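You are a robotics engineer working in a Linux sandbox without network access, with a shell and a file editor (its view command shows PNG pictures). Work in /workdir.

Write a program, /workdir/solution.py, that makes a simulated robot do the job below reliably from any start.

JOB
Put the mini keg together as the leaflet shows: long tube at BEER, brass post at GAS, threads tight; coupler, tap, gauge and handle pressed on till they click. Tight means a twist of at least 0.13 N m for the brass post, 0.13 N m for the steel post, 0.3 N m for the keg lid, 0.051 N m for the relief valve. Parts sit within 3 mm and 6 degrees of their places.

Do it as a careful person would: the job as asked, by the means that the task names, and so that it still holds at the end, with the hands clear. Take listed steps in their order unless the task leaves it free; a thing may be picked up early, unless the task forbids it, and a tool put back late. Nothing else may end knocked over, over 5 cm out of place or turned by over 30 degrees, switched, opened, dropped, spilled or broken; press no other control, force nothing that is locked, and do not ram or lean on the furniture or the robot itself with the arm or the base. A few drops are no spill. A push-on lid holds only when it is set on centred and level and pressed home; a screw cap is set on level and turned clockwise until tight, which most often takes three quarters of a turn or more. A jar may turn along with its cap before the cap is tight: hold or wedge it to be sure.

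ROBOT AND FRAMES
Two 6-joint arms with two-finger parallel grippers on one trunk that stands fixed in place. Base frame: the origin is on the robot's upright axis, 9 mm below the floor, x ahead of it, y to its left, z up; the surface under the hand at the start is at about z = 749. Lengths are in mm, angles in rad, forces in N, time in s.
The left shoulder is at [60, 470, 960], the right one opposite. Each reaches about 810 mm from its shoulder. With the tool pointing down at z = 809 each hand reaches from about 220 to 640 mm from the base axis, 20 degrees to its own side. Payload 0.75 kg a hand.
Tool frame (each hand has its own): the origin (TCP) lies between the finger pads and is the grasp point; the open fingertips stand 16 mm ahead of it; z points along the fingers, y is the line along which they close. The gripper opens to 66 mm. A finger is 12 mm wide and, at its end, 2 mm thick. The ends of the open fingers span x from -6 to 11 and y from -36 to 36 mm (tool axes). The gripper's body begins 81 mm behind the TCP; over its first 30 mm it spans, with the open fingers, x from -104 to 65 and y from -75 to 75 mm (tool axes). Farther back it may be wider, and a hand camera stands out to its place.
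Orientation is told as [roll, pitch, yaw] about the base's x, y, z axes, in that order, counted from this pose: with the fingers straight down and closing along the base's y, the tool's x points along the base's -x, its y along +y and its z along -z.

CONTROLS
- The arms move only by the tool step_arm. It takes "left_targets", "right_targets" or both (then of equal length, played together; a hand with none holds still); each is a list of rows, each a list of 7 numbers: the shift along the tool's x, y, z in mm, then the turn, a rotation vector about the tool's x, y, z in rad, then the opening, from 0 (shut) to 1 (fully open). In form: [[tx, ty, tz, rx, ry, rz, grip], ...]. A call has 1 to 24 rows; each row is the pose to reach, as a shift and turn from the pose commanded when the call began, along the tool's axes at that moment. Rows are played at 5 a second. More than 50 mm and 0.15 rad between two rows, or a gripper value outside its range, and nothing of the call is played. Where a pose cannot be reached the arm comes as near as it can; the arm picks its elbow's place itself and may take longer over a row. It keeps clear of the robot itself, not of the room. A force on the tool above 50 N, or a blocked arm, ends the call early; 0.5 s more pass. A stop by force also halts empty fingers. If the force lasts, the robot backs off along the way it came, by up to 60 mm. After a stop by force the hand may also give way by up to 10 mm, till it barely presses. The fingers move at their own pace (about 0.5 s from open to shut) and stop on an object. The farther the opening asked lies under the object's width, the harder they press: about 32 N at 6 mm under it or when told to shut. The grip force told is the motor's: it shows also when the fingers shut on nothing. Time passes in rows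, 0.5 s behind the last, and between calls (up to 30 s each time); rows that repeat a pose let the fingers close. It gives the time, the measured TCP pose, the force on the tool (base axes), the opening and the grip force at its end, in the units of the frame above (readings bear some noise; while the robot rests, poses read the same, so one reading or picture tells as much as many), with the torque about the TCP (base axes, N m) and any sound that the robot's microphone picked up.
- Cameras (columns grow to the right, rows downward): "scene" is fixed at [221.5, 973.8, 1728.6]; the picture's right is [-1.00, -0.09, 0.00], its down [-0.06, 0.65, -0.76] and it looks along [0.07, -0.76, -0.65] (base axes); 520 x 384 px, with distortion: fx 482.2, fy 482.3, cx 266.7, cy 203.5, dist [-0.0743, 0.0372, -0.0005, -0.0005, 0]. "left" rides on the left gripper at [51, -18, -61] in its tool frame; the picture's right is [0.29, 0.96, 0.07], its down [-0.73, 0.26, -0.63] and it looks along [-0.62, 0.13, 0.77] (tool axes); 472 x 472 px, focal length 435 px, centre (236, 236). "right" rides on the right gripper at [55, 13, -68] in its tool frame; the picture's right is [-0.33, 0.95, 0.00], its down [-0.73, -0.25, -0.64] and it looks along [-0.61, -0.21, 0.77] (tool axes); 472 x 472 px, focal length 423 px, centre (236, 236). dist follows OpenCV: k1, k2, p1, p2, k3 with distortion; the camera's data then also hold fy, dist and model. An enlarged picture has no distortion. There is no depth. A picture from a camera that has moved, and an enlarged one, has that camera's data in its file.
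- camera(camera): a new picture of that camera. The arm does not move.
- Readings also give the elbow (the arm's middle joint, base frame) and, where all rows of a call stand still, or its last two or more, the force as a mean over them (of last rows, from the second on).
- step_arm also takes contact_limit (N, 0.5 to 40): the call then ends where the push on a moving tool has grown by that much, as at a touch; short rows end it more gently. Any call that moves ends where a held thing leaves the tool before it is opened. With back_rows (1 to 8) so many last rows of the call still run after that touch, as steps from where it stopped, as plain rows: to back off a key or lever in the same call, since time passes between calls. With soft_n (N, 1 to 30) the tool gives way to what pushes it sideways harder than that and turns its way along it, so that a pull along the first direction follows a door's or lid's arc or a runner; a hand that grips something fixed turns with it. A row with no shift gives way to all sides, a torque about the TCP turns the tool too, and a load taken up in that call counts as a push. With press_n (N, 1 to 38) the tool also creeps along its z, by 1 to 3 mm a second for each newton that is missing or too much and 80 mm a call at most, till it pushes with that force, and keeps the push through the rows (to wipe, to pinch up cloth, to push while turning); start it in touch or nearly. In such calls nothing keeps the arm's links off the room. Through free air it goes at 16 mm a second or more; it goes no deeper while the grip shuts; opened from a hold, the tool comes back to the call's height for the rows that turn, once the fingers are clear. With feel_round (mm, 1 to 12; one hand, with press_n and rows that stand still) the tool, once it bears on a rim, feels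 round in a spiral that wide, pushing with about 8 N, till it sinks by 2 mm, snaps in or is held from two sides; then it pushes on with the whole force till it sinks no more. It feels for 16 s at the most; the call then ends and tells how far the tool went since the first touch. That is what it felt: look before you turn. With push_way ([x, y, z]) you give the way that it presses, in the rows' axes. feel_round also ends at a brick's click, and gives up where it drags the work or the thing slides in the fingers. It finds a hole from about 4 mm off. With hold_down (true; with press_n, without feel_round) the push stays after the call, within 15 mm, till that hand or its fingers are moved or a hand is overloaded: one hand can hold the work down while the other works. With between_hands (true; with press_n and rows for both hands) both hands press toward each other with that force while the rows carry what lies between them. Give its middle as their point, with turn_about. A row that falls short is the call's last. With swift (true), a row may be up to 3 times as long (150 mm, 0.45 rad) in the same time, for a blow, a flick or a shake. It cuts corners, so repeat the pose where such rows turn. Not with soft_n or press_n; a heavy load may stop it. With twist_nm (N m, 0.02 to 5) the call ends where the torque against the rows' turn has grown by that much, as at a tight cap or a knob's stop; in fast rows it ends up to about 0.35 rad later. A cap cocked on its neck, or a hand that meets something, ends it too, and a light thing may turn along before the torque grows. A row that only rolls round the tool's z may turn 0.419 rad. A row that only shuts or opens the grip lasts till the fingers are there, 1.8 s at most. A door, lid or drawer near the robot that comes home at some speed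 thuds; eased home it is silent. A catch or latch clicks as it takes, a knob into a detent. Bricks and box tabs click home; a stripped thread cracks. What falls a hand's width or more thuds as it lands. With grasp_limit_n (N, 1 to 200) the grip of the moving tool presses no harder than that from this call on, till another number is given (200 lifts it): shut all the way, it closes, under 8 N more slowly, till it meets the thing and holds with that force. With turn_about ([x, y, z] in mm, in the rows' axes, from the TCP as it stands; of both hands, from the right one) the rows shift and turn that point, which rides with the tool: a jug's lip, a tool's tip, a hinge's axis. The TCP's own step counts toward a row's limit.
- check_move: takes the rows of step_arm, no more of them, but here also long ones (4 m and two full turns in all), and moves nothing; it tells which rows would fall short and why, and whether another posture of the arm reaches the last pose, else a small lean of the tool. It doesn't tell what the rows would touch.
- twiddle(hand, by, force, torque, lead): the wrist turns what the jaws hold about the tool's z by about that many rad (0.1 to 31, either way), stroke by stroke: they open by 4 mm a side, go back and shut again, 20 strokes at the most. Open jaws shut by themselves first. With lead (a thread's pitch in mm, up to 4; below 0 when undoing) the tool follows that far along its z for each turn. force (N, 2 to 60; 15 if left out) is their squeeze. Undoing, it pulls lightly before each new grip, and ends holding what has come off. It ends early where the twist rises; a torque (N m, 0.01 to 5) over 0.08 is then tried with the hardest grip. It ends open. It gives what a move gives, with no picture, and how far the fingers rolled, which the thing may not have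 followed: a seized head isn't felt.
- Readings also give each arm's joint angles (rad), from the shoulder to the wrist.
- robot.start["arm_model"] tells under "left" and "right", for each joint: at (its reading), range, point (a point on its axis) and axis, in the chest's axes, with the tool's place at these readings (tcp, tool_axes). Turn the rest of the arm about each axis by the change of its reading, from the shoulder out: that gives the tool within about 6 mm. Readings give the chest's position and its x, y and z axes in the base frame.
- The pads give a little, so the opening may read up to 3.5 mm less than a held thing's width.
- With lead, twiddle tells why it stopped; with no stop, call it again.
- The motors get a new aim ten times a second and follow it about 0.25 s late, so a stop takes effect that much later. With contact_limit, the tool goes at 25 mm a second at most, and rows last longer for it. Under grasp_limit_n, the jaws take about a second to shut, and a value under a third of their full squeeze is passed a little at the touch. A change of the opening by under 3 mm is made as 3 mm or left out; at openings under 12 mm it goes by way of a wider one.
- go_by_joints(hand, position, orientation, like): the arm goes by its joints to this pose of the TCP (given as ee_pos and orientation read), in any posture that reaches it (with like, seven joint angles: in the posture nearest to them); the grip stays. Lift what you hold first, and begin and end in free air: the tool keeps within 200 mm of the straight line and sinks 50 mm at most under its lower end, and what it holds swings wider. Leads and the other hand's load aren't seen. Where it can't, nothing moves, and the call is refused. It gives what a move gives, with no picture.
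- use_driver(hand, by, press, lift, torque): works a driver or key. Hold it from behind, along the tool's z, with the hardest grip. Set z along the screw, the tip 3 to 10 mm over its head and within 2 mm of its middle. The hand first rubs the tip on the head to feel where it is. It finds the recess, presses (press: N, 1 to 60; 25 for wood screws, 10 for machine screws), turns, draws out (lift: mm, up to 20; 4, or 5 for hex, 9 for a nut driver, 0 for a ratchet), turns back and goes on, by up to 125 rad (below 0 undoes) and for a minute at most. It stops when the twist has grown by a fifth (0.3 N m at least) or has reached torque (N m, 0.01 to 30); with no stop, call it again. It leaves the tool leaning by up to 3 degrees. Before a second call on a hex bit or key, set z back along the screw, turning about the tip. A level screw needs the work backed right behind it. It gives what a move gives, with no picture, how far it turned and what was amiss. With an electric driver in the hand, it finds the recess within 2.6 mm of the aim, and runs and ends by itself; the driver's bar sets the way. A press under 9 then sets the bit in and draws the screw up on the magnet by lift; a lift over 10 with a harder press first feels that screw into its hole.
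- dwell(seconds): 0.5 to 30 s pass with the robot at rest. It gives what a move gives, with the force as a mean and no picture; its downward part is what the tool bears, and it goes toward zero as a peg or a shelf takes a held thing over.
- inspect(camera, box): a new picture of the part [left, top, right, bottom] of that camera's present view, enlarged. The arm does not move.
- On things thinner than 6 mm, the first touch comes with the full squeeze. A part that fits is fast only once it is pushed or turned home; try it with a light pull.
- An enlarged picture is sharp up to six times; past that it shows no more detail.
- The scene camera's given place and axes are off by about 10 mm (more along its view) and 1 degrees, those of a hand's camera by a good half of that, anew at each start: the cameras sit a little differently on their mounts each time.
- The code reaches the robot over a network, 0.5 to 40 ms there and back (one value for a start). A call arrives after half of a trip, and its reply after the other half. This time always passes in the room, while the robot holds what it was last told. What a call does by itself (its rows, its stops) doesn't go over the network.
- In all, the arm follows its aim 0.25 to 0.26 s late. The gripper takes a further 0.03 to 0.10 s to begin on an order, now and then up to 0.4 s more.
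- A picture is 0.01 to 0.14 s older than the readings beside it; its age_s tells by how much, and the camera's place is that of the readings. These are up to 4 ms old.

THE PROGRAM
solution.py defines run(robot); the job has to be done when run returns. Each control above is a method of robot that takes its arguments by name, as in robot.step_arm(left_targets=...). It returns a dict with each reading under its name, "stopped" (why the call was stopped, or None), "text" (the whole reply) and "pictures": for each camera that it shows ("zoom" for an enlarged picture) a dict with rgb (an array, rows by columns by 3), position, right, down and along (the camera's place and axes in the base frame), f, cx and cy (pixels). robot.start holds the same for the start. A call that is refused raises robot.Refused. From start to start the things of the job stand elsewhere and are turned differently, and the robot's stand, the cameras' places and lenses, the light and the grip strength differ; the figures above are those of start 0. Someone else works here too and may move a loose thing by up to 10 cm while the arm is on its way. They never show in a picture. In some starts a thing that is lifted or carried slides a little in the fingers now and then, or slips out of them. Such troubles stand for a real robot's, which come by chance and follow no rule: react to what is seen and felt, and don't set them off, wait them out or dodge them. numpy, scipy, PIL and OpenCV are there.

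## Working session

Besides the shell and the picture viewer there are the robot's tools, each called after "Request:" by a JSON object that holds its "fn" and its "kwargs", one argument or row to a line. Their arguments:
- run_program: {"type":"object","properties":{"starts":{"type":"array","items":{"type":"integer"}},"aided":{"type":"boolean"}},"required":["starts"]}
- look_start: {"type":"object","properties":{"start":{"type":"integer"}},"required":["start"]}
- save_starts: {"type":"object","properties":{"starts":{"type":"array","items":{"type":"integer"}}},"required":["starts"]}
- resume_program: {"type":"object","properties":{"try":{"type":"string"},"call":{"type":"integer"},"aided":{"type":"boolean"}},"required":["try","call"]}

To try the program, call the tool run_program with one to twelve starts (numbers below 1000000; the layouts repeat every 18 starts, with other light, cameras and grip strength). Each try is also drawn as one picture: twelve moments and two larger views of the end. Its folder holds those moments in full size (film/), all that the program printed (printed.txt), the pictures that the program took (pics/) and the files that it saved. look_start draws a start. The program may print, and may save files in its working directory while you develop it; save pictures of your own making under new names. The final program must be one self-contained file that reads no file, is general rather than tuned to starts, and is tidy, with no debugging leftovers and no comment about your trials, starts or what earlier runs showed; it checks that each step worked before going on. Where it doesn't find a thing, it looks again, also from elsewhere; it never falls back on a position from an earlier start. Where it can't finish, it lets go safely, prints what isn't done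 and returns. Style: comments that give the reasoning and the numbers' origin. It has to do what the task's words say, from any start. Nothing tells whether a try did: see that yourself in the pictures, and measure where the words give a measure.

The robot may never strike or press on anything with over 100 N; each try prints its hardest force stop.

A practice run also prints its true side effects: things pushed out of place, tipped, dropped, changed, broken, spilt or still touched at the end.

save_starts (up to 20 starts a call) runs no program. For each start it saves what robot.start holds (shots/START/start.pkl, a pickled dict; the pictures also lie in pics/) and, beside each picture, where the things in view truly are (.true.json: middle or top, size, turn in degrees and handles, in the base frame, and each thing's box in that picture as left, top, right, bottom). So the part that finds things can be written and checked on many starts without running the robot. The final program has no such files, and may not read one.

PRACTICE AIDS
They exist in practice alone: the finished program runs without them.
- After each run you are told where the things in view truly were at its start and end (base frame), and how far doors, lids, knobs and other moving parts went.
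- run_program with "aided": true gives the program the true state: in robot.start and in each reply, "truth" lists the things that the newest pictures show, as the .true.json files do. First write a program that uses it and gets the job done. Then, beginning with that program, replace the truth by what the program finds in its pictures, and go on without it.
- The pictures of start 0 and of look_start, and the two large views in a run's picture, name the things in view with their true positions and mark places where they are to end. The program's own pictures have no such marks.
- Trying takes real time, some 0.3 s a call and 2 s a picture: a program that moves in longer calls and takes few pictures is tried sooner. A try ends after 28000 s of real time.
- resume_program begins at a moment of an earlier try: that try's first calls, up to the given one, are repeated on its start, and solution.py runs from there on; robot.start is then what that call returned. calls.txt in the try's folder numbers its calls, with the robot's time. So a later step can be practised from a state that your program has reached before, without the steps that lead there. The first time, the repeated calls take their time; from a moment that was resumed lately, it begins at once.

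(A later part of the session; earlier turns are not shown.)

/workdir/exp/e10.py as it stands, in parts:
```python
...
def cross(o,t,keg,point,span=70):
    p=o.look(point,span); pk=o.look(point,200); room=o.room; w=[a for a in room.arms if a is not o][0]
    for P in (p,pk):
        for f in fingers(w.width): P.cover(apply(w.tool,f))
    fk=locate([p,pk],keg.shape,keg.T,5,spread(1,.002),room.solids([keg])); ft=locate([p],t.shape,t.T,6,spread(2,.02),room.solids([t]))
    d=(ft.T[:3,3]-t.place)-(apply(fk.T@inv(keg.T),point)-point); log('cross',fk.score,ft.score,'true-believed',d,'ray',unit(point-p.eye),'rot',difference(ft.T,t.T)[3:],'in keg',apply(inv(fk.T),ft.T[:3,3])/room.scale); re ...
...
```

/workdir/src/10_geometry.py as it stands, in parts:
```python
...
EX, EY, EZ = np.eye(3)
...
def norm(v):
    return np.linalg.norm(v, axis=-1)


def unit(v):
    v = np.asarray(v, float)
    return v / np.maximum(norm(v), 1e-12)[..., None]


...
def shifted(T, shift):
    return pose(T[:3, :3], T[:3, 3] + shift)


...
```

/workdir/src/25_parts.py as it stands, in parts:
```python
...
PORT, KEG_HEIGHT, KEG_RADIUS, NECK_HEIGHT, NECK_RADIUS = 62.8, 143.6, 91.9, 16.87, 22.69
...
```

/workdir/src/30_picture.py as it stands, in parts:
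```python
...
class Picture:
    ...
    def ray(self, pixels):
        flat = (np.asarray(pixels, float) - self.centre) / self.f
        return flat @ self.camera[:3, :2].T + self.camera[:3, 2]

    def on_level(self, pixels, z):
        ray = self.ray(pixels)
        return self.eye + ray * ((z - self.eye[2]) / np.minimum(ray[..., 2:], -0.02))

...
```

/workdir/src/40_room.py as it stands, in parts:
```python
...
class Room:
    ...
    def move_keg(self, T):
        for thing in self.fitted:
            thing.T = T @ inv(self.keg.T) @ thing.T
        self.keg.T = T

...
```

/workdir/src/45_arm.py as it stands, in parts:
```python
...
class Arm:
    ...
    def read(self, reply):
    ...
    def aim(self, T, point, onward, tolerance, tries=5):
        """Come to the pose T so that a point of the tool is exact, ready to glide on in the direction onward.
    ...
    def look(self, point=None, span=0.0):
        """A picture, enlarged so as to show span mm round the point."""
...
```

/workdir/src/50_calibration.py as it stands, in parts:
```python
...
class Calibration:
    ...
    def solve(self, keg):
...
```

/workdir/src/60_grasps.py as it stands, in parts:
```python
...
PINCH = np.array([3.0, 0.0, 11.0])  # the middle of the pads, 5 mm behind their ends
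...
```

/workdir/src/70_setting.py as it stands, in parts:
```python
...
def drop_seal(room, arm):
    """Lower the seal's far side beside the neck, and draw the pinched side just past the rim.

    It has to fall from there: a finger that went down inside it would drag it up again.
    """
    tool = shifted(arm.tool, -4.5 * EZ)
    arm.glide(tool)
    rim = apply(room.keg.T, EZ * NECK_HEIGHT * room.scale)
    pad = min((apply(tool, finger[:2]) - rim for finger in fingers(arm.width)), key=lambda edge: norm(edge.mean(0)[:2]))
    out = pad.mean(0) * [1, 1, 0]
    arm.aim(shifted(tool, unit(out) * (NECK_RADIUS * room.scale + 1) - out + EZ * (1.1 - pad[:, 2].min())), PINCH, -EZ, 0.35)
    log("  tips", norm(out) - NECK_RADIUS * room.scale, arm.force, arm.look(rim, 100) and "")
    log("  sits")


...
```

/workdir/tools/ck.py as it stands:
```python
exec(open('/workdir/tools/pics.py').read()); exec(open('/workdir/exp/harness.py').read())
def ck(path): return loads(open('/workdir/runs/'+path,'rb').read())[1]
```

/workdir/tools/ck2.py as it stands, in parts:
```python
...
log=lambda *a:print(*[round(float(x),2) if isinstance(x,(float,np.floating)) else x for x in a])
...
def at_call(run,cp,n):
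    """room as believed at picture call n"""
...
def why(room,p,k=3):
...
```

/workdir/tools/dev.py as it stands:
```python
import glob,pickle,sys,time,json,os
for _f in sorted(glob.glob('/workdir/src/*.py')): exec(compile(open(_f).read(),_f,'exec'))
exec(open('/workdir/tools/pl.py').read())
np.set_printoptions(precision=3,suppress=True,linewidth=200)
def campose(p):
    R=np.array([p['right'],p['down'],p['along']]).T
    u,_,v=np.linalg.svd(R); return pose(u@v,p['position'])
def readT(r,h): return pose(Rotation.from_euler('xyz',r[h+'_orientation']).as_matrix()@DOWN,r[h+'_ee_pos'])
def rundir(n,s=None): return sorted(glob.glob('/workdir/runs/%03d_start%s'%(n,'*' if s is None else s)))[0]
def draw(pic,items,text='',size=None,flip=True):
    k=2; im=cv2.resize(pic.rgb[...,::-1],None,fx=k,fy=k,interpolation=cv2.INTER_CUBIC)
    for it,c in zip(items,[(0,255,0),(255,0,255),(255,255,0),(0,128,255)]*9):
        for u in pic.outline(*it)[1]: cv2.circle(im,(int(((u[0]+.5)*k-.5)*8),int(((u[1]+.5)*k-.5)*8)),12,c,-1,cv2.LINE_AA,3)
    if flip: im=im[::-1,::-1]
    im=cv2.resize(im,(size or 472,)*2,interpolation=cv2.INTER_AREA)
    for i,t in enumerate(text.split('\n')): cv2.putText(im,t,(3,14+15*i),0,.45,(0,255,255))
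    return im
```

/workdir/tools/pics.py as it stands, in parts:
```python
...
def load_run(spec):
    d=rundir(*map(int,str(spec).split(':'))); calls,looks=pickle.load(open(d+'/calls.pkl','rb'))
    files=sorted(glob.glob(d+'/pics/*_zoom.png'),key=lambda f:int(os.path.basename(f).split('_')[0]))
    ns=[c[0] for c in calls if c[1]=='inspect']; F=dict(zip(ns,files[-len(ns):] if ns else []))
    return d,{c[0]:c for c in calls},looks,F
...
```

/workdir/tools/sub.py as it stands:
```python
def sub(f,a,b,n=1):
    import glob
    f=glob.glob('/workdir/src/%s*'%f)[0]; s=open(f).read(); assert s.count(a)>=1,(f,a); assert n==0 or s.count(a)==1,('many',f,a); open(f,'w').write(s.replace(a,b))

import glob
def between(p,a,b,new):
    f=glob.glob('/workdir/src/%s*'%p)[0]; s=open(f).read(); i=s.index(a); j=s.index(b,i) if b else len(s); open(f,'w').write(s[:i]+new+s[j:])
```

Request:
{"fn": "run_program", "kwargs": {
  "starts": [37,38,39,40,42,43,44,46,47,48],
  "aided": true
}}

```text
start 37: the program ran to its end; ended at 208 s after 119 calls; force stops 0; side effects: none; picture: runs/046_start37/film.png
truly, at the start (base frame, mm): mini keg middle [402.0, -98.0, 826.0], turned -84.0 degrees; long dip tube middle [574.0, 113.0, 821.0], turned 50.0 degrees; lid seal middle [477.0, -346.0, 761.0], turned -91.0 degrees; brass post middle [378.0, 120.0, 751.0], turned 166.0 degrees; gas coupler middle [391.0, -595.0, 753.0], turned -70.0 degrees; steel post middle [285.0, 48.0, 751.0], turned -103.0 degrees; beer tap middle [265.0, -340.0, 750.0], turned 39.0 degrees; keg lid middle [420.0, 279.0, 753.0], turned 59.0 degrees; relief valve middle [406.0, 55.0, 750.0], turned 114.0 degrees; pressure gauge middle [549.0, -478.0, 749.0], turned -138.0 degrees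; tap handle middle [265.0, -436.0, 750.0], turned 125.0 degrees; drying board middle [476.0, -418.0, 750.0], turned -91.0 degrees; mini keg leaflet middle [725.0, -459.0, 878.0], turned -84.0 degrees
truly, at the end (base frame, mm): mini keg middle [320.0, -120.0, 826.0], turned -158.0 degrees; long dip tube middle [574.0, 113.0, 821.0], turned 50.0 degrees; lid seal middle [320.0, -119.0, 897.0], turned -134.0 degrees; brass post middle [378.0, 120.0, 751.0], turned 166.0 degrees; gas coupler middle [391.0, -595.0, 753.0], turned -70.0 degrees; steel post middle [285.0, 48.0, 751.0], turned -103.0 degrees; beer tap middle [265.0, -340.0, 750.0], turned 39.0 degrees; keg lid middle [420.0, 279.0, 753.0], turned 59.0 degrees; relief valve middle [406.0, 55.0, 750.0], turned 114.0 degrees; pressure gauge middle [549.0, -478.0, 749.0], turned -138.0 degrees; tap handle middle [265.0, -436.0, 750.0], turned 125.0 degrees; drying board middle [476.0, -418.0, 750.0], turned -91.0 degrees
DONE
calls 119 clock 207.6 cpu 71 wall 259

start 38: the program ran to its end; ended at 136 s after 110 calls; force stops 0; side effects: none; picture: runs/046_start38/film.png
truly, at the start (base frame, mm): mini keg middle [411.0, -19.0, 812.0], turned -140.0 degrees; short gas tube middle [456.0, 328.0, 758.0], turned -140.0 degrees; poppet middle [445.0, 277.0, 768.0], turned 98.0 degrees; long dip tube middle [467.0, 380.0, 807.0], turned 155.0 degrees; poppet middle [434.0, 225.0, 768.0], turned 94.0 degrees; lid seal middle [506.0, -168.0, 751.0], turned -94.0 degrees; brass post middle [352.0, 130.0, 742.0], turned -147.0 degrees; gas coupler middle [253.0, -196.0, 744.0], turned 154.0 degrees; steel post middle [297.0, 156.0, 742.0], turned -178.0 degrees; beer tap middle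 [297.0, -329.0, 742.0], turned -23.0 degrees; keg lid middle [208.0, 207.0, 744.0], turned 167.0 degrees; relief valve middle [521.0, -306.0, 750.0], turned -67.0 degrees; pressure gauge middle [270.0, 281.0, 740.0], turned -55.0 degrees; tap handle middle [490.0, -417.0, 741.0], turned -20.0 degrees; tube rack middle [450.0, 300.0, 746.0], turned -102.0 degrees; drying board middle [501.0, -235.0, 741.0], turned -94.0 degrees
truly, at the end (base frame, mm): mini keg middle [297.0, -19.0, 812.0], turned -97.0 degrees; short gas tube middle [456.0, 328.0, 758.0], turned -140.0 degrees; poppet middle [445.0, 277.0, 768.0], turned 98.0 degrees; long dip tube middle [467.0, 380.0, 807.0], turned 155.0 degrees; poppet middle [434.0, 225.0, 768.0], turned 94.0 degrees; lid seal middle [298.0, -19.0, 878.0], turned -71.0 degrees; brass post middle [352.0, 130.0, 742.0], turned -147.0 degrees; gas coupler middle [253.0, -196.0, 744.0], turned 154.0 degrees; steel post middle [297.0, 156.0, 742.0], turned -178.0 degrees; beer tap middle [297.0, -329.0, 742.0], turned -23.0 degrees; keg lid middle [208.0, 207.0, 744.0], turned 167.0 degrees; relief valve middle [522.0, -305.0, 750.0], turned 25.0 degrees; pressure gauge middle [270.0, 281.0, 740.0], turned -55.0 degrees; tap handle middle [490.0, -417.0, 741.0], turned -20.0 degrees; tube rack middle [450.0, 300.0, 746.0], turned -102.0 degrees; drying board middle [501.0, -235.0, 741.0], turned -94.0 degrees
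DONE
calls 110 clock 135.9 cpu 14 wall 121

start 39: the program ran to its end; ended at 211 s after 140 calls; force stops 0; side effects: none; picture: runs/046_start39/film.png
truly, at the start (base frame, mm): mini keg middle [530.0, 7.0, 839.0], turned 52.0 degrees; short gas tube middle [607.0, 233.0, 774.0], turned -171.0 degrees; poppet middle [523.0, 223.0, 789.0], turned -32.0 degrees; long dip tube middle [530.0, 340.0, 833.0], turned 154.0 degrees; poppet middle [520.0, 164.0, 789.0], turned -31.0 degrees; lid seal middle [497.0, -219.0, 771.0], turned -77.0 degrees; gas coupler middle [646.0, -374.0, 762.0], turned -92.0 degrees; steel post middle [344.0, 253.0, 760.0], turned -81.0 degrees; beer tap middle [322.0, -139.0, 760.0], turned -30.0 degrees; keg lid middle [539.0, 455.0, 762.0], turned 109.0 degrees; relief valve middle [394.0, 242.0, 759.0], turned -60.0 degrees; pressure gauge middle [384.0, -234.0, 758.0], turned -19.0 degrees; tap handle middle [449.0, -376.0, 760.0], turned -121.0 degrees; tube rack middle [525.0, 250.0, 765.0], turned -93.0 degrees; drying board middle [514.0, -292.0, 759.0], turned -77.0 degrees
truly, at the end (base frame, mm): mini keg middle [344.0, 11.0, 839.0], turned 66.0 degrees; short gas tube middle [607.0, 233.0, 774.0], turned -171.0 degrees; poppet middle [523.0, 223.0, 789.0], turned -32.0 degrees; long dip tube middle [530.0, 340.0, 833.0], turned 154.0 degrees; poppet middle [520.0, 164.0, 789.0], turned -31.0 degrees; lid seal middle [345.0, 11.0, 912.0], turned -42.0 degrees; brass post middle [346.0, -328.0, 766.0], turned 74.0 degrees; gas coupler middle [646.0, -374.0, 762.0], turned -92.0 degrees; steel post middle [344.0, 253.0, 760.0], turned -81.0 degrees; beer tap middle [405.0, -493.0, 760.0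], turned -73.0 degrees; keg lid middle [539.0, 455.0, 762.0], turned 109.0 degrees; relief valve middle [394.0, 242.0, 759.0], turned -60.0 degrees; pressure gauge middle [384.0, -234.0, 758.0], turned -19.0 degrees; tap handle middle [449.0, -376.0, 760.0], turned -121.0 degrees; drying board middle [514.0, -292.0, 759.0], turned -77.0 degrees; tube rack middle [525.0, 250.0, 765.0], turned -93.0 degrees
DONE
calls 140 clock 210.8 cpu 23 wall 174

start 40: the program ran to its end; ended at 102 s after 87 calls; force stops 0; side effects: none; picture: runs/046_start40/film.png
truly, at the start (base frame, mm): mini keg middle [507.0, 41.0, 814.0], turned -4.0 degrees; short gas tube middle [546.0, 306.0, 754.0], turned -67.0 degrees; poppet middle [493.0, 278.0, 768.0], turned -135.0 degrees; long dip tube middle [463.0, 382.0, 809.0], turned -6.0 degrees; poppet middle [508.0, 226.0, 768.0], turned 69.0 degrees; lid seal middle [486.0, -159.0, 751.0], turned -88.0 degrees; brass post middle [400.0, 331.0, 742.0], turned 146.0 degrees; gas coupler middle [459.0, -402.0, 744.0], turned -2.0 degrees; steel post middle [326.0, 141.0, 742.0], turned -68.0 degrees; beer tap middle [581.0, -227.0, 741.0], turned 83.0 degrees; keg lid middle [289.0, 404.0, 744.0], turned 165.0 degrees; relief valve middle [437.0, 480.0, 741.0], turned 175.0 degrees; pressure gauge middle [565.0, -409.0, 740.0], turned -141.0 degrees; tap handle middle [414.0, -266.0, 741.0], turned -58.0 degrees; tube rack middle [486.0, 302.0, 746.0], turned -74.0 degrees; drying board middle [489.0, -228.0, 741.0], turned -88.0 degrees
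truly, at the end (base frame, mm): mini keg middle [291.0, -58.0, 814.0], turned -4.0 degrees; short gas tube middle [546.0, 306.0, 754.0], turned -67.0 degrees; poppet middle [493.0, 278.0, 768.0], turned -135.0 degrees; long dip tube middle [463.0, 382.0, 809.0], turned -6.0 degrees; poppet middle [508.0, 226.0, 768.0], turned 69.0 degrees; lid seal middle [291.0, -58.0, 881.0], turned -48.0 degrees; brass post middle [400.0, 331.0, 742.0], turned 146.0 degrees; gas coupler middle [459.0, -402.0, 744.0], turned -2.0 degrees; steel post middle [326.0, 141.0, 742.0], turned -68.0 degrees; beer tap middle [581.0, -227.0, 741.0], turned 83.0 degrees; keg lid middle [289.0, 404.0, 744.0], turned 165.0 degrees; relief valve middle [437.0, 480.0, 741.0], turned 175.0 degrees; pressure gauge middle [565.0, -409.0, 740.0], turned -141.0 degrees; tube rack middle [486.0, 302.0, 746.0], turned -74.0 degrees; drying board middle [489.0, -228.0, 741.0], turned -88.0 degrees
DONE
calls 87 clock 102.2 cpu 10 wall 96

start 42: the program ran to its end; ended at 165 s after 113 calls; force stops 0; side effects: none; picture: runs/046_start42/film.png
truly, at the start (base frame, mm): mini keg middle [397.0, -79.0, 828.0], turned -3.0 degrees; short gas tube middle [527.0, 195.0, 766.0], turned 8.0 degrees; poppet middle [565.0, 129.0, 781.0], turned 128.0 degrees; long dip tube middle [571.0, 241.0, 823.0], turned -124.0 degrees; poppet middle [562.0, 73.0, 781.0], turned -177.0 degrees; lid seal middle [537.0, -373.0, 763.0], turned -93.0 degrees; brass post middle [310.0, 89.0, 753.0], turned 19.0 degrees; gas coupler middle [416.0, -289.0, 755.0], turned -106.0 degrees; steel post middle [635.0, -108.0, 753.0], turned 69.0 degrees; beer tap middle [315.0, -262.0, 753.0],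 turned 151.0 degrees; keg lid middle [345.0, 282.0, 755.0], turned 112.0 degrees; relief valve middle [354.0, 178.0, 752.0], turned 122.0 degrees; pressure gauge middle [526.0, -263.0, 751.0], turned -111.0 degrees; tap handle middle [399.0, -416.0, 753.0], turned 176.0 degrees; tube rack middle [566.0, 154.0, 758.0], turned -93.0 degrees
truly, at the end (base frame, mm): mini keg middle [290.0, -79.0, 828.0], turned -3.0 degrees; short gas tube middle [527.0, 195.0, 766.0], turned 8.0 degrees; poppet middle [565.0, 129.0, 781.0], turned 128.0 degrees; long dip tube middle [571.0, 241.0, 823.0], turned -124.0 degrees; poppet middle [562.0, 73.0, 781.0], turned -177.0 degrees; lid seal middle [289.0, -79.0, 898.0], turned -53.0 degrees; brass post middle [310.0, 89.0, 753.0], turned 19.0 degrees; gas coupler middle [416.0, -289.0, 755.0], turned -106.0 degrees; steel post middle [635.0, -108.0, 753.0], turned 69.0 degrees; beer tap middle [315.0, -262.0, 753.0], turned 151.0 degrees; keg lid middle [345.0, 282.0, 755.0], turned 112.0 degrees; relief valve middle [354.0, 178.0, 752.0], turned 122.0 degrees; pressure gauge middle [526.0, -263.0, 751.0], turned -111.0 degrees; tap handle middle [399.0, -416.0, 753.0], turned 176.0 degrees; drying board middle [533.0, -444.0, 752.0], turned -93.0 degrees
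DONE
calls 113 clock 164.9 cpu 39 wall 170

start 43: the program ran to its end; ended at 78 s after 59 calls; force stops 0; side effects: none; picture: runs/046_start43/film.png
truly, at the start (base frame, mm): mini keg middle [319.0, 37.0, 825.0], turned -175.0 degrees; short gas tube middle [326.0, 323.0, 760.0], turned 88.0 degrees; poppet middle [557.0, 260.0, 775.0], turned 30.0 degrees; long dip tube middle [535.0, 376.0, 819.0], turned -54.0 degrees; poppet middle [568.0, 203.0, 775.0], turned -33.0 degrees; lid seal middle [486.0, -172.0, 757.0], turned -75.0 degrees; brass post middle [372.0, 235.0, 753.0], turned -105.0 degrees; gas coupler middle [567.0, 59.0, 749.0], turned 173.0 degrees; steel post middle [432.0, 257.0, 747.0], turned -74.0 degrees; beer tap middle [317.0, -358.0, 746.0], turned 78.0 degrees; keg lid middle [316.0, 408.0, 748.0], turned -104.0 degrees; relief valve middle [324.0, 239.0, 745.0], turned -104.0 degrees; pressure gauge middle [415.0, -196.0, 745.0], turned -71.0 degrees; tap handle middle [411.0, -134.0, 746.0], turned 151.0 degrees; drying board middle [505.0, -244.0, 746.0], turned -75.0 degrees; tube rack middle [552.0, 287.0, 751.0], turned -79.0 degrees
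truly, at the end (base frame, mm): mini keg middle [319.0, 37.0, 825.0], turned -175.0 degrees; short gas tube middle [326.0, 323.0, 760.0], turned 88.0 degrees; poppet middle [557.0, 260.0, 775.0], turned 30.0 degrees; long dip tube middle [535.0, 376.0, 819.0], turned -54.0 degrees; poppet middle [568.0, 203.0, 775.0], turned -33.0 degrees; lid seal middle [319.0, 36.0, 898.0], turned -130.0 degrees; brass post middle [372.0, 235.0, 753.0], turned -105.0 degrees; gas coupler middle [567.0, 59.0, 749.0], turned 173.0 degrees; steel post middle [432.0, 257.0, 747.0], turned -74.0 degrees; beer tap middle [317.0, -358.0, 746.0], turned 78.0 degrees; keg lid middle [316.0, 408.0, 748.0], turned -104.0 degrees; relief valve middle [324.0, 239.0, 745.0], turned -104.0 degrees; pressure gauge middle [415.0, -196.0, 745.0], turned -71.0 degrees; tap handle middle [411.0, -134.0, 746.0], turned 151.0 degrees; tube rack middle [552.0, 287.0, 751.0], turned -79.0 degrees; drying board middle [505.0, -244.0, 746.0], turned -75.0 degrees
DONE
calls 59 clock 77.7 cpu 10 wall 80

start 44: the program ran to its end; ended at 176 s after 129 calls; force stops 0; side effects: none; picture: runs/046_start44/film.png
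truly, at the start (base frame, mm): mini keg middle [425.0, -139.0, 815.0], turned 12.0 degrees; short gas tube middle [660.0, 63.0, 756.0], turned -74.0 degrees; long dip tube middle [562.0, 210.0, 810.0], turned -108.0 degrees; lid seal middle [411.0, -343.0, 753.0], turned -105.0 degrees; brass post middle [297.0, -19.0, 744.0], turned 100.0 degrees; gas coupler middle [489.0, -358.0, 746.0], turned -112.0 degrees; steel post middle [389.0, 76.0, 744.0], turned -150.0 degrees; beer tap middle [462.0, -498.0, 743.0], turned -24.0 degrees; keg lid middle [410.0, 276.0, 745.0], turned -97.0 degrees; relief valve middle [292.0, 93.0, 743.0], turned 34.0 degrees; pressure gauge middle [246.0, -586.0, 742.0], turned 53.0 degrees; tap handle middle [409.0, -556.0, 743.0], turned -43.0 degrees; drying board middle [393.0, -408.0, 743.0], turned -105.0 degrees; mini keg leaflet middle [654.0, -538.0, 874.0], turned -100.0 degrees; tube rack middle [499.0, 157.0, 748.0], turned -140.0 degrees
truly, at the end (base frame, mm): mini keg middle [283.0, -86.0, 815.0], turned 12.0 degrees; short gas tube middle [660.0, 63.0, 756.0], turned -74.0 degrees; long dip tube middle [562.0, 210.0, 810.0], turned -108.0 degrees; lid seal middle [284.0, -85.0, 881.0], turned 56.0 degrees; brass post middle [345.0, 170.0, 744.0], turned 0.0 degrees; gas coupler middle [489.0, -358.0, 746.0], turned -112.0 degrees; steel post middle [389.0, 76.0, 744.0], turned -150.0 degrees; beer tap middle [462.0, -498.0, 743.0], turned -24.0 degrees; relief valve middle [292.0, 93.0, 743.0], turned 34.0 degrees; pressure gauge middle [246.0, -586.0, 742.0], turned 53.0 degrees; tap handle middle [409.0, -556.0, 743.0], turned -43.0 degrees; drying board middle [393.0, -408.0, 743.0], turned -105.0 degrees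; mini keg leaflet middle [654.0, -538.0, 874.0], turned -100.0 degrees
DONE
calls 129 clock 176.2 cpu 18 wall 153

start 46: the program ran to its end; ended at 256 s after 168 calls; force stops 0; side effects: none; picture: runs/046_start46/film.png
truly, at the start (base frame, mm): mini keg middle [551.0, 38.0, 819.0], turned -84.0 degrees; short gas tube middle [654.0, 258.0, 756.0], turned 96.0 degrees; long dip tube middle [434.0, 428.0, 814.0], turned 130.0 degrees; poppet middle [495.0, 268.0, 771.0], turned 150.0 degrees; lid seal middle [561.0, -157.0, 753.0], turned -79.0 degrees; brass post middle [294.0, 98.0, 744.0], turned 99.0 degrees; gas coupler middle [340.0, -302.0, 745.0], turned 147.0 degrees; steel post middle [409.0, 164.0, 744.0], turned 109.0 degrees; beer tap middle [492.0, -303.0, 743.0], turned -74.0 degrees; keg lid middle [331.0, 321.0, 745.0], turned 20.0 degrees; relief valve middle [355.0, 242.0, 742.0], turned 115.0 degrees; pressure gauge middle [355.0, -193.0, 741.0], turned 164.0 degrees; tap handle middle [398.0, -85.0, 743.0], turned -59.0 degrees; tube rack middle [465.0, 345.0, 748.0], turned -69.0 degrees; drying board middle [576.0, -229.0, 742.0], turned -79.0 degrees
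truly, at the end (base frame, mm): mini keg middle [321.0, 15.0, 819.0], turned -84.0 degrees; short gas tube middle [654.0, 258.0, 756.0], turned 96.0 degrees; long dip tube middle [434.0, 428.0, 814.0], turned 130.0 degrees; poppet middle [495.0, 268.0, 771.0], turned 150.0 degrees; lid seal middle [321.0, 16.0, 890.0], turned -60.0 degrees; gas coupler middle [340.0, -302.0, 745.0], turned 147.0 degrees; steel post middle [409.0, 164.0, 744.0], turned 109.0 degrees; beer tap middle [492.0, -303.0, 743.0], turned -74.0 degrees; keg lid middle [331.0, 321.0, 745.0], turned 20.0 degrees; relief valve middle [355.0, 242.0, 742.0], turned 115.0 degrees; pressure gauge middle [355.0, -193.0, 741.0], turned 164.0 degrees; tap handle middle [423.0, -426.0, 743.0], turned 20.0 degrees; tube rack middle [465.0, 345.0, 748.0], turned -69.0 degrees
DONE
calls 168 clock 255.9 cpu 43 wall 235

start 47: the program ran to its end; ended at 141 s after 99 calls; force stops 0; side effects: none; picture: runs/046_start47/film.png
truly, at the start (base frame, mm): mini keg middle [480.0, -27.0, 813.0], turned -145.0 degrees; short gas tube middle [420.0, 235.0, 754.0], turned -51.0 degrees; long dip tube middle [674.0, 333.0, 808.0], turned -27.0 degrees; lid seal middle [569.0, -192.0, 751.0], turned -93.0 degrees; brass post middle [424.0, 183.0, 742.0], turned 9.0 degrees; gas coupler middle [433.0, -195.0, 743.0], turned -6.0 degrees; steel post middle [530.0, 343.0, 747.0], turned 139.0 degrees; beer tap middle [330.0, -250.0, 741.0], turned -31.0 degrees; keg lid middle [545.0, 205.0, 743.0], turned -72.0 degrees; relief valve middle [520.0, 453.0, 740.0], turned 55.0 degrees; pressure gauge middle [484.0, -280.0, 740.0], turned -101.0 degrees; tap handle middle [381.0, -338.0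, 741.0], turned -144.0 degrees; drying board middle [565.0, -260.0, 741.0], turned -93.0 degrees
truly, at the end (base frame, mm): mini keg middle [377.0, -28.0, 813.0], turned -90.0 degrees; short gas tube middle [420.0, 235.0, 754.0], turned -51.0 degrees; long dip tube middle [674.0, 333.0, 808.0], turned -27.0 degrees; lid seal middle [378.0, -28.0, 880.0], turned -69.0 degrees; brass post middle [424.0, 183.0, 742.0], turned 9.0 degrees; gas coupler middle [433.0, -195.0, 743.0], turned -6.0 degrees; steel post middle [530.0, 343.0, 747.0], turned 139.0 degrees; beer tap middle [330.0, -250.0, 741.0], turned -31.0 degrees; keg lid middle [545.0, 205.0, 743.0], turned -72.0 degrees; pressure gauge middle [484.0, -280.0, 740.0], turned -101.0 degrees; tap handle middle [381.0, -338.0, 741.0], turned -144.0 degrees
DONE
calls 99 clock 140.6 cpu 27 wall 140

start 48: the program ran to its end; ended at 129 s after 100 calls; force stops 0; side effects: none; picture: runs/046_start48/film.png
truly, at the start (base frame, mm): mini keg middle [384.0, -101.0, 819.0], turned 55.0 degrees; short gas tube middle [558.0, 210.0, 759.0], turned -65.0 degrees; poppet middle [461.0, 186.0, 773.0], turned 15.0 degrees; long dip tube middle [443.0, 293.0, 814.0], turned -152.0 degrees; poppet middle [470.0, 132.0, 773.0], turned -146.0 degrees; lid seal middle [501.0, -262.0, 756.0], turned -89.0 degrees; brass post middle [440.0, 415.0, 747.0], turned -178.0 degrees; gas coupler middle [614.0, 5.0, 749.0], turned 2.0 degrees; steel post middle [303.0, 91.0, 747.0], turned -178.0 degrees; beer tap middle [419.0, -464.0, 746.0], turned -27.0 degrees; keg lid middle [316.0, 194.0, 749.0], turned -114.0 degrees; relief valve middle [357.0, 100.0, 746.0], turned 27.0 degrees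; pressure gauge middle [577.0, -267.0, 745.0], turned 41.0 degrees; tap handle middle [409.0, -383.0, 746.0], turned 23.0 degrees; tube rack middle [457.0, 210.0, 751.0], turned -80.0 degrees; drying board middle [502.0, -332.0, 746.0], turned -89.0 degrees
truly, at the end (base frame, mm): mini keg middle [299.0, -97.0, 819.0], turned 24.0 degrees; short gas tube middle [558.0, 210.0, 759.0], turned -65.0 degrees; poppet middle [461.0, 186.0, 773.0], turned 15.0 degrees; long dip tube middle [443.0, 293.0, 814.0], turned -152.0 degrees; poppet middle [470.0, 132.0, 773.0], turned -146.0 degrees; lid seal middle [299.0, -97.0, 887.0], turned -155.0 degrees; brass post middle [440.0, 415.0, 747.0], turned -178.0 degrees; gas coupler middle [614.0, 5.0, 749.0], turned 2.0 degrees; steel post middle [303.0, 91.0, 747.0], turned -178.0 degrees; beer tap middle [419.0, -464.0, 746.0], turned -27.0 degrees; keg lid middle [316.0, 194.0, 749.0], turned -114.0 degrees; relief valve middle [357.0, 100.0, 746.0], turned 27.0 degrees; pressure gauge middle [577.0, -267.0, 745.0], turned 41.0 degrees; tap handle middle [409.0, -383.0, 746.0], turned 23.0 degrees; drying board middle [502.0, -332.0, 746.0], turned -89.0 degrees; tube rack middle [457.0, 210.0, 751.0], turned -80.0 degrees
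DONE
calls 100 clock 129.0 cpu 13 wall 115
```

```bash
cd /workdir; python3 tools/seal.py 046 | cut -c1-170; for r in 044_start38 044_start41 044_start43 044_start47 045_start45; do echo $r; grep -E "left the tool|thud" runs/$r/log.txt | grep ">>" | cut -c1-160; done
```

```text
37 82 out 3.8 side -0.5 h 14.5 inner finger r-neck -1.3..2.1 z-rim 1.2 lean 0.13 -0.10 -2.349 [1. 0.7 2.7] -> 4.738 9.662 0.454 0.00
      then #115 0.673  0.432 -0.195  0.008  
38 78 out 2.5 side -0.4 h 15.4 inner finger r-neck -1.1..1.5 z-rim 1.2 lean 0.01 0.02 -1.532 [0.7 1.8 1.8] ->  2.57   9.021  0.271 -
      then #105 0.732  0.897 -0.488  0.006  
39 128 out 1.5 side -0.3 h 15.4 inner finger r-neck -0.4..1.2 z-rim 1.6 lean 0.15 0.02 0.289 [-0.1 0.2 0.3] ->  0.802 -0.543  0.011 -
40 75 out 1.6 side 0.3 h 14.9 inner finger r-neck -0.5..1.2 z-rim 1.0 lean 0.13 0.00 -0.476 [0.4 0.8 1.6] ->  0.061 -0.272  0.007 -
42 70 out 5.0 side 0.2 h 16.4 inner finger r-neck -1.2..1.4 z-rim 1.4 lean 0.07 0.02 -4.46 [1.1 1.7 2.3] ->  5.689 10.733  0.434  
      then #110 0.718  0.387 -0.379  0.006  
43 47 out 0.8 side -0.1 h 13.5 inner finger r-neck -0.6..1.1 z-rim 1.7 lean 0.14 -0.01 0.164 [0.9 1. 2.3] ->  1.075 -0.546  0.012  
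44 94 out 3.0 side 0.6 h 16.3 inner finger r-neck -0.4..1.2 z-rim 1.1 lean 0.15 0.02 -1.844 [0.3 0.9 1.7] ->  4.997 10.052  0.45  -
      then #126 0.685  0.609 -0.526  0.009 -
46 125 out 0.5 side 0.1 h 16.8 inner finger r-neck -1.0..0.9 z-rim 1.3 lean -0.02 0.02 0.381 [0.3 1.3 2.2] ->  5.673 10.244  0.429 -
      then #164 0.713  0.921 -0.561  0.01  -
47 62 out 5.4 side 0.3 h 13.7 inner finger r-neck -0.8..1.7 z-rim 1.2 lean 0.01 0.01 -4.465 [0.7 0.9 2.8] ->  5.511 10.328  0.431 -
      then #95 0.732  0.584 -0.517  0.011  
48 61 out 2.3 side 0.8 h 15.5 inner finger r-neck -0.8..0.8 z-rim 0.4 lean 0.13 0.01 -1.439 [0.8 0.3 1.8] -> 3.442 9.045 0.323 0.57
      then #97 0.701  0.778 -0.493  0.004 -
044_start38
#1099 1652   >> step_arm stopped in row 6 (right hand): the held thing left the tool; the commanded pose is now the measured one {'stopped in row 6 (right hand)
#1475 2213   >> step_arm stopped in row 6 (right hand): the held thing left the tool; the commanded pose is now the measured one {'stopped in row 6 (right hand)
044_start41
#1299 1794   >> step_arm stopped in row 4 (left hand): the held thing left the tool; the commanded pose is now the measured one {'stopped in row 4 (left hand)':
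044_start43
#579 847   >> step_arm stopped in row 6 (left hand): the held thing left the tool; the commanded pose is now the measured one {'stopped in row 6 (left hand)': '
#882 1246   >> step_arm stopped in row 5 (right hand): the held thing left the tool; the commanded pose is now the measured one {'stopped in row 5 (right hand)'
044_start47
#447 685   >> step_arm stopped in row 9 (left hand): the held thing left the tool; the commanded pose is now the measured one {'stopped in row 9 (left hand)': '
#793 1170   >> step_arm stopped in row 13 (right hand): the held thing left the tool; the commanded pose is now the measured one {'stopped in row 13 (right hand
045_start45
#218 259   >> step_arm stopped in row 9 (right hand): the held thing left the tool; the commanded pose is now the measured one {'heard': 'thud', 'stopped in row
```

```bash
cd /workdir && cat > /tmp/e.py <<'EOF'
exec(open('tools/sub.py').read())
sub('70','''    arm.aim(shifted(tool, unit(out) * (NECK_RADIUS * room.scale + 1) - out + EZ * (1.1 - pad[:, 2].min())), PINCH, -EZ, 0.35)
    log("  tips", norm(out) - NECK_RADIUS * room.scale, arm.force, arm.look(rim, 100) and "")
    log("  sits")
''','''    pull = min(NECK_RADIUS * room.scale + 1 - norm(out), 2)  # drawn farther, it springs back over the rim
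    arm.aim(shifted(tool, unit(out) * pull + EZ * (1.1 - pad[:, 2].min())), PINCH, -EZ, 0.35)
''')
EOF
python3 /tmp/e.py; cat > tools/slips.py <<'EOF'
exec(open('/workdir/tools/ck2.py').read())
import sys,glob
for run in sys.argv[1:]:
  for d in sorted(glob.glob('runs/%s_start*'%run)):
    if not os.path.exists(d+'/log.txt'): continue
    L=open(d+'/log.txt').read().split('\n'); s=d.split('start')[1]; C=None
    for l in L:
        w=l.split()
        if ' plan ' in l: plan=' '.join(w[3:11])
        if ' squeeze ' in l: sq=int(w[0][1:]),float(w[1])
        if '>>' in l and 'left the tool' in l:
            if C is None: _,C,looks,F=load_run('%s:%s'%(run,s))
            n=int(w[0][1:]); side='left' if 'left hand' in l else 'right'; r=C[n][3]; r0=C[sq[0]][3]
            print(run,s,n,plan,'| calls after squeeze',n-sq[0],'t %.0f'%(float(w[1])-sq[1]),'from',np.round(r0[side+'_ee_pos']),'at',np.round(r[side+'_ee_pos']),'w',r[side+'_grip_width'],r.get('heard'))
EOF
python3 tools/slips.py 038 041 044 045 | cut -c1-200
```

```text
038 20 1250 gauge left 3.507 True tilt 1.92 38.379 [316.881 | calls after squeeze 1 t 1 from [317.  35. 978.] at [317.  34. 976.] w 21.4 None
038 20 1435 gauge left 1.466 True tilt 0.349 17.221 [316.47 | calls after squeeze 186 t 339 from [317.  35. 978.] at [319.  35. 980.] w 17.6 None
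038 23 839 seal left 1.219 True tilt 0.259 4.2 [314.282 | calls after squeeze 133 t 185 from [413. -44. 774.] at [312. 134. 944.] w 50.6 None
038 29 643 brass post left 1.756 True tilt 1.571 18.778 | calls after squeeze 2 t 4 from [435. 188. 751.] at [476. 169. 841.] w 0.0 None
041 33 761 steel post left 2.812 True tilt 1.571 19.746 | calls after squeeze 24 t 21 from [355. -81. 927.] at [350. -80. 918.] w 0.0 None
044 38 1099 coupler right 5.458 False tilt 1.571 30.386 [ | calls after squeeze 1 t 2 from [ 257. -227.  754.] at [ 258. -227.  798.] w 0.0 None
044 38 1475 handle right 1.634 True tilt 1.222 20.425 [282.052 | calls after squeeze 1 t 2 from [ 493. -414.  755.] at [ 494. -414.  800.] w 0.0 None
044 41 1299 coupler left 3.877 True tilt 1.571 33.13 [257.571 | calls after squeeze 2 t 3 from [275. -53. 767.] at [288. -67. 944.] w 0.0 None
044 43 579 steel post left 1.665 True tilt 1.222 20.52 | calls after squeeze 1 t 2 from [434. 247. 757.] at [434. 247. 802.] w 0.0 None
044 43 882 seal right 3.743 True tilt 0.175 5.046 [316.11 | calls after squeeze 9 t 20 from [ 457. -178.  769.] at [289.  35. 958.] w 0.8 None
044 47 447 brass post left 1.762 True tilt 1.571 18.755 | calls after squeeze 2 t 5 from [436. 188. 752.] at [526. 164. 856.] w 0.0 None
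044 47 793 seal right 2.895 True tilt 0.0 4.612 [381.312 | calls after squeeze 2 t 6 from [ 542. -204.  766.] at [382. -62. 999.] w 0.7 None
045 43 227 seal right 1.194 True tilt 0.194 4.0 [320.005 | calls after squeeze 212 t 204 from [ 469. -198.  770.] at [ 406. -172. 1038.] w 0.0 thud
045 45 218 seal right 0.959 True tilt 0.139 3.8 [332.49 | calls after squeeze 98 t 85 from [ 500. -256.  781.] at [ 389. -203. 1040.] w 0.0 thud
045 47 236 seal left 4.216 True tilt 0.175 4.612 [381.076 | calls after squeeze 2 t 7 from [382. -40. 912.] at [368. -29. 993.] w 0.0 None
```

```bash
cd /workdir && ls runs/044_start41/film | tr '\n' ' '; tools/L 044 41 1280 1700 | grep -vE "aim|SPOT|keg 0|  in " | cut -c1-170 | head -40
```

```text
00_0s.png 01_55s.png 02_144s.png 03_236s.png 04_388s.png 05_670s.png 06_829s.png 07_1099s.png 08_1353s.png 09_1551s.png 10_2054s.png 11_2272s.png #1284 examine coupler 0.66 [0.79 0.67 0.96] [-0.04 0.15 -0.10] [0.93 0.36 -0.05]
#1284 plan coupler left 3.87 True tilt 1.57 33.13 [257.57 175.04 913.56] 1.0
#1288 relook 0.74 112.46 [-0.06 -0.11 0.00 -0.00 -0.00 0.00]
#1295 in [-0.60 0.3 -0.45]
#1297 squeeze coupler 32.2 33.13 [-0.13 -0.00 -0.01]
#1299 >> step_arm stopped in row 4 (left hand): the held thing left the tool; the commanded pose is now the measured one {'stopped in row 4 (left hand
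#1299 TROUBLE the left arm was stopped: stopped in row 4 (left hand): the held thing left the tool; the commanded pose is now the measured one 
#1308 on seat coupler 0.10 385.77 0.39 [4.30 18.36 0.10 0.06]
#1315 on seat coupler 0.07 406.96 0.59 [0.96 30.65 0.05 0.00]
#1315 stand [290. 90. 894.80] 0.26 0.82 1.98 []
#1345 holder rack [0. 0.83 0.83 0.25 0.25 0.05 0.05 0.03 0.03] [593.31 332.80 737.34] 1.21
#1345 holder board [0. 0.36 0.37 0.50 0.70 0.03 0.03 0.02 0.02] [401.24 -133.82 737.16] -1.71
#1401 coupler 0.30 [0.29 0.42 0.58] 317.81 [182.37 28.18 752.63]
#1442 coupler 0.21 [0.37 0.21 0.96] 390.34 [856.14 47.52 754.43]
#1460 found coupler 0.30 [182.37 28.18 752.63] [0.93 0.34 -0.06]
#1464 examine coupler 0.34 [0.30 0.45 0.64] [0.48 -0.14 0.70] [0.93 0.36 -0.06]
#1464 TROUBLE no grasp brings the coupler to its place 
#1466 stand [370. 140. 894.80] 0.0 4.25 9.86 []
#1470 examine coupler 0.31 [0.29 0.43 0.61] [0.23 0.34 -0.75] [0.93 0.34 -0.06]
#1470 TROUBLE no grasp brings the coupler to its place 
#1472 stand [370. 140. 894.80] 0.0 4.27 10.06 []
#1476 examine coupler 0.30 [0.29 0.41 0.60] [-0.24 0.08 0.14] [0.93 0.35 -0.05]
#1476 TROUBLE no grasp brings the coupler to its place 
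#1478 stand [370. 140. 894.80] 0.0 4.26 9.91 []
#1482 examine coupler 0.31 [0.29 0.42 0.61] [0.25 -0.66 0.72] [0.94 0.32 -0.07]
#1482 TROUBLE no grasp brings the coupler to its place 
```

View /workdir/runs/044_start41/film.png

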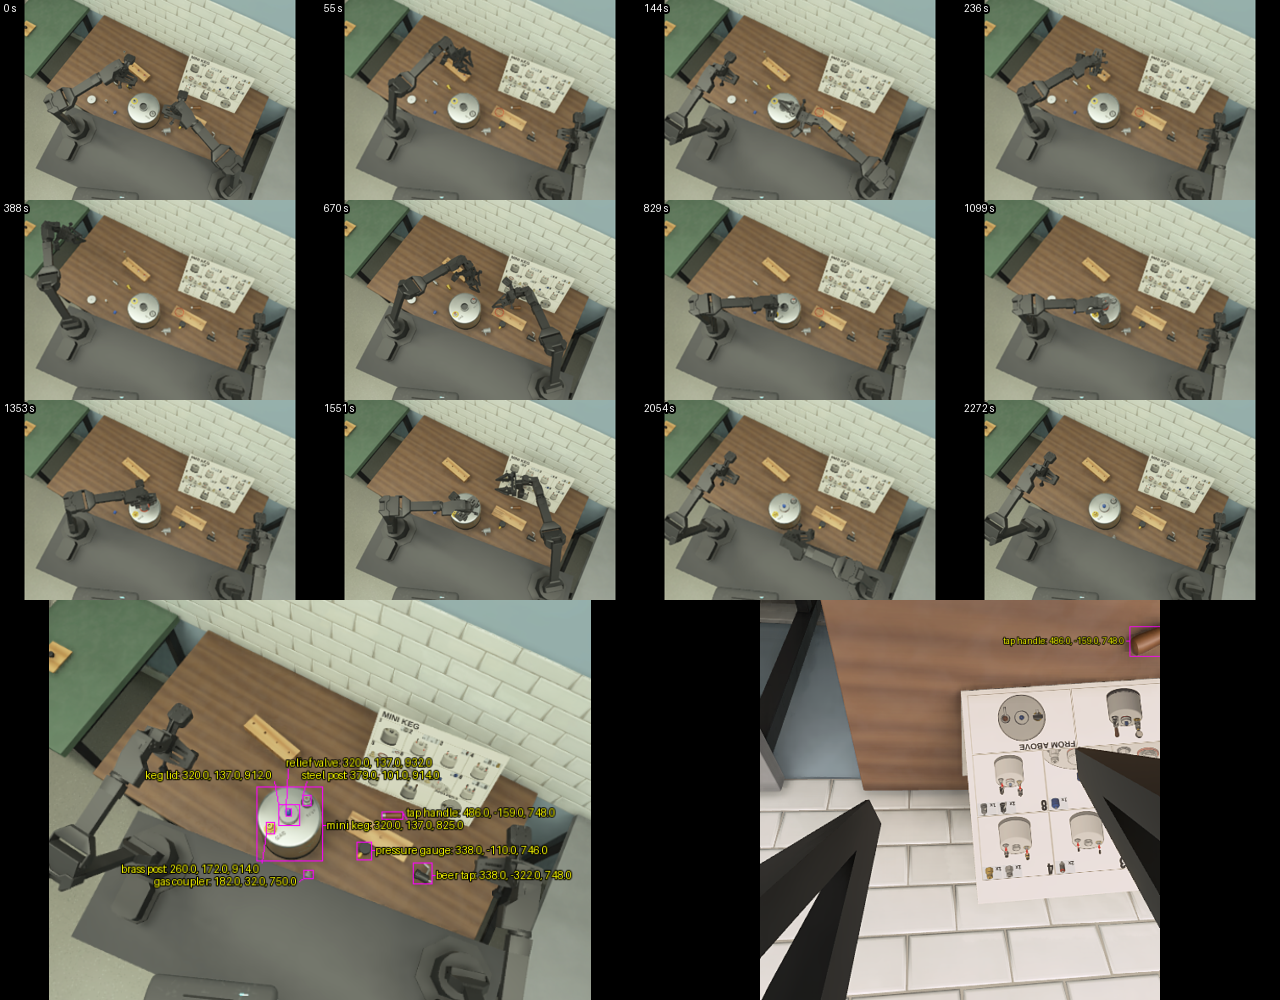

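```bash
cd /workdir && python3 tools/pics.py 044:41 3 400 1462 1464 >/dev/null; python3 -c "
from PIL import Image
a=Image.open('runs/044_start41/film/11_2272s.png'); print(a.size); w,h=a.size
b=a.crop((int(w*.3),int(h*.45),int(w*.7),int(h*.85))).resize((540,400),Image.LANCZOS)
m=Image.open('/tmp/m.png').convert('RGB'); o=Image.new('RGB',(1340,400)); o.paste(m,(540,0)); o.paste(b,(0,0)); o.save('/tmp/m2.png')"
```

```text
(640, 400)
```

View /tmp/m2.png

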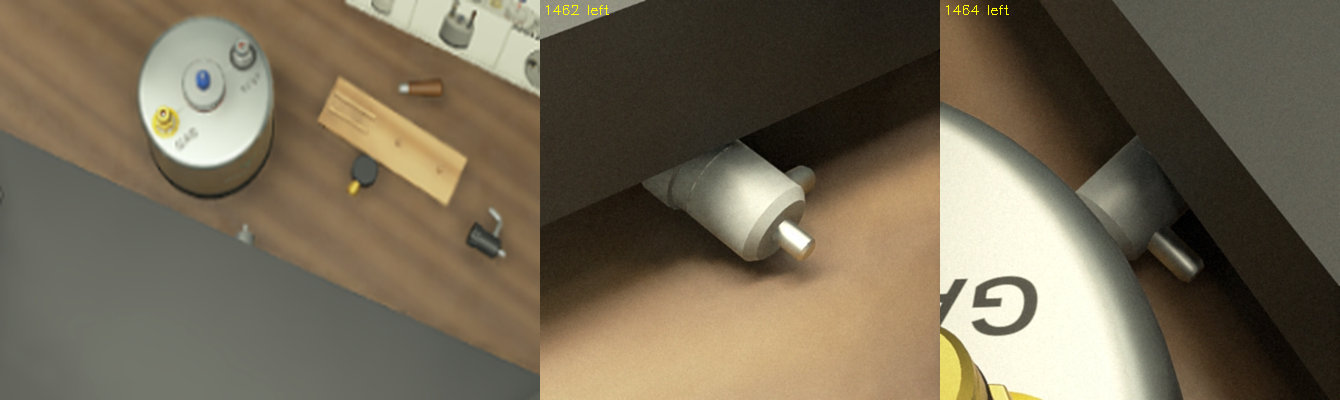

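```bash
cd /workdir && cat > /tmp/t5.py <<'EOF'
exec(open('/workdir/tools/ck2.py').read())
room,P=at_call('044_start41','p8',1464); a,b=P(1462,1464)
def plane(p,pts):
    r=p.ray(np.array(pts)*p.size[0]/400); n=unit(np.cross(*r)); return n,n@p.eye
for name,pa,pb in(('lower',[(0,222),(400,48)],[(98,0),(400,368)]),('upper',[(0,35),(105,0)],[(165,0),(400,275)])):
    (n1,d1),(n2,d2)=plane(a,pa),plane(b,pb); print(name,n1,n2,np.linalg.solve([n1,n2,EY],[d1,d2,30]))
print(a.eye,b.eye,room.table)
p=room.parts[9]; why(room,p)
EOF
python3 /tmp/t5.py; grep -ln "check_move" exp/*.py
```

```text
lower [-0.854  0.041  0.519] [-0.969 -0.1    0.225] [193.884  30.    733.606]
upper [-0.906  0.176  0.384] [-0.97  -0.143  0.199] [176.62   30.    558.139]
[334.017 -59.134 970.791] [ 243.837  257.256 1050.359] 737.2682277615824
left 691 [20.0, 30.0, 40.0, 50.0, 60.0, 70.0, 80.0, 90.0, 100.0, 110.0, 120.0, 130.0, 140.0, 150.0]
    0.9 80.0 [ 2.  2. 37.] {'stand': -2.5, 'keg': 2.6, 'table': 1.7}
    0.9 80.0 [ 0.  0. 37.] {'stand': -3.0, 'keg': 2.0, 'table': -0.5}
    1.0 70.0 [ 2.  2. 29.] {'stand': -9.8, 'keg': -2.9, 'table': 2.3}
  free 0
right 820 [40.0, 50.0, 60.0, 70.0, 80.0, 90.0, 100.0, 110.0, 120.0, 130.0, 140.0, 150.0]
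    0.9 80.0 [ 2.  2. 37.] {'stand': -2.5, 'keg': 2.6, 'table': 1.7}
    0.9 80.0 [ 0.  0. 37.] {'stand': -3.0, 'keg': 2.0, 'table': -0.5}
    0.8 70.0 [ 2.  3. 37.] {'stand': -5.6, 'keg': 4.6, 'table': -2.9}
  free 0
exp/e8.py
exp/e9.py
exp/harness.py
```

```bash
cd /workdir && grep -n "check_move" -B6 -A8 exp/e9.py | head -50; cat > /tmp/t5.py <<'EOF'
exec(open('/workdir/tools/ck2.py').read())
room,P=at_call('044_start41','p8',1464); a,b=P(1462,1464)
for p,pts in ((a,[(0,222),(400,48),(0,35),(105,0)]),(b,[(98,0),(400,368),(165,0),(400,275)])):
    for z in (760,780,800,820,840): print(z,p.on_level(np.array(pts)*p.size[0]/400,z)[:,:2].round().tolist())
p=room.parts[9]
room.move_keg(shifted(room.keg.T,np.array([50,0,0])))
why(room,p)
EOF
python3 /tmp/t5.py
```

```text
1-def probe(robot,a,pts,R):
2-    back=inv(a.ideal.tool(a.command))
3-    rows=[[*(back@pose(R,p))[:3,3],*rotvec(back@pose(R,p)),0.0] for p in pts]
4:    return robot.check_move(**{a.side+'_targets':np.array(rows).tolist()})['text'][-150:]
5-def best(a,T):
6-    return min(a.chain.postures(T),key=lambda q:norm(q-a.joints))
7-def main(robot,room):
8-    L,R=room.arms; keg=room.keg
9-    for a in room.arms: a.signs=np.array([-a.sign, 1, 1, -a.sign, 1, -a.sign])
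10-    R.grip(0); R.jump(R.joints)
11-    for y in (-250,-100,50):
12-        for x in (120,170,190,200,210,220,230,240):
760 [[213.0, 84.0], [206.0, -49.0], [265.0, 43.0], [259.0, 13.0]]
780 [[224.0, 70.0], [218.0, -50.0], [271.0, 33.0], [266.0, 6.0]]
800 [[236.0, 57.0], [230.0, -51.0], [278.0, 23.0], [273.0, -1.0]]
820 [[247.0, 43.0], [243.0, -52.0], [284.0, 14.0], [280.0, -8.0]]
840 [[259.0, 30.0], [255.0, -53.0], [291.0, 4.0], [287.0, -15.0]]
760 [[192.0, 112.0], [211.0, -76.0], [207.0, 102.0], [227.0, -33.0]]
780 [[195.0, 122.0], [213.0, -53.0], [210.0, 113.0], [228.0, -13.0]]
800 [[199.0, 132.0], [215.0, -30.0], [212.0, 124.0], [230.0, 7.0]]
820 [[202.0, 142.0], [218.0, -7.0], [215.0, 134.0], [231.0, 27.0]]
840 [[206.0, 152.0], [220.0, 16.0], [217.0, 145.0], [232.0, 47.0]]
left 691 [20.0, 30.0, 40.0, 50.0, 60.0, 70.0, 80.0, 90.0, 100.0, 110.0, 120.0, 130.0, 140.0, 150.0]
    1.0 70.0 [ 2.  2. 37.] {'stand': -1.4, 'table': 1.7}
    1.0 60.0 [ 2.  2. 37.] {'stand': -1.6, 'keg': 2.8, 'table': 1.7}
    1.0 70.0 [ 0.  0. 37.] {'stand': -2.0, 'table': -1.0}
  free 0
right 820 [40.0, 50.0, 60.0, 70.0, 80.0, 90.0, 100.0, 110.0, 120.0, 130.0, 140.0, 150.0]
    0.8 70.0 [ 2.  2. 37.] {'stand': -1.4, 'table': 1.7}
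    0.9 60.0 [ 2.  2. 37.] {'stand': -1.6, 'keg': 2.8, 'table': 1.7}
    0.9 70.0 [ 0.  0. 37.] {'stand': -2.0, 'table': -1.0}
  free 0
```

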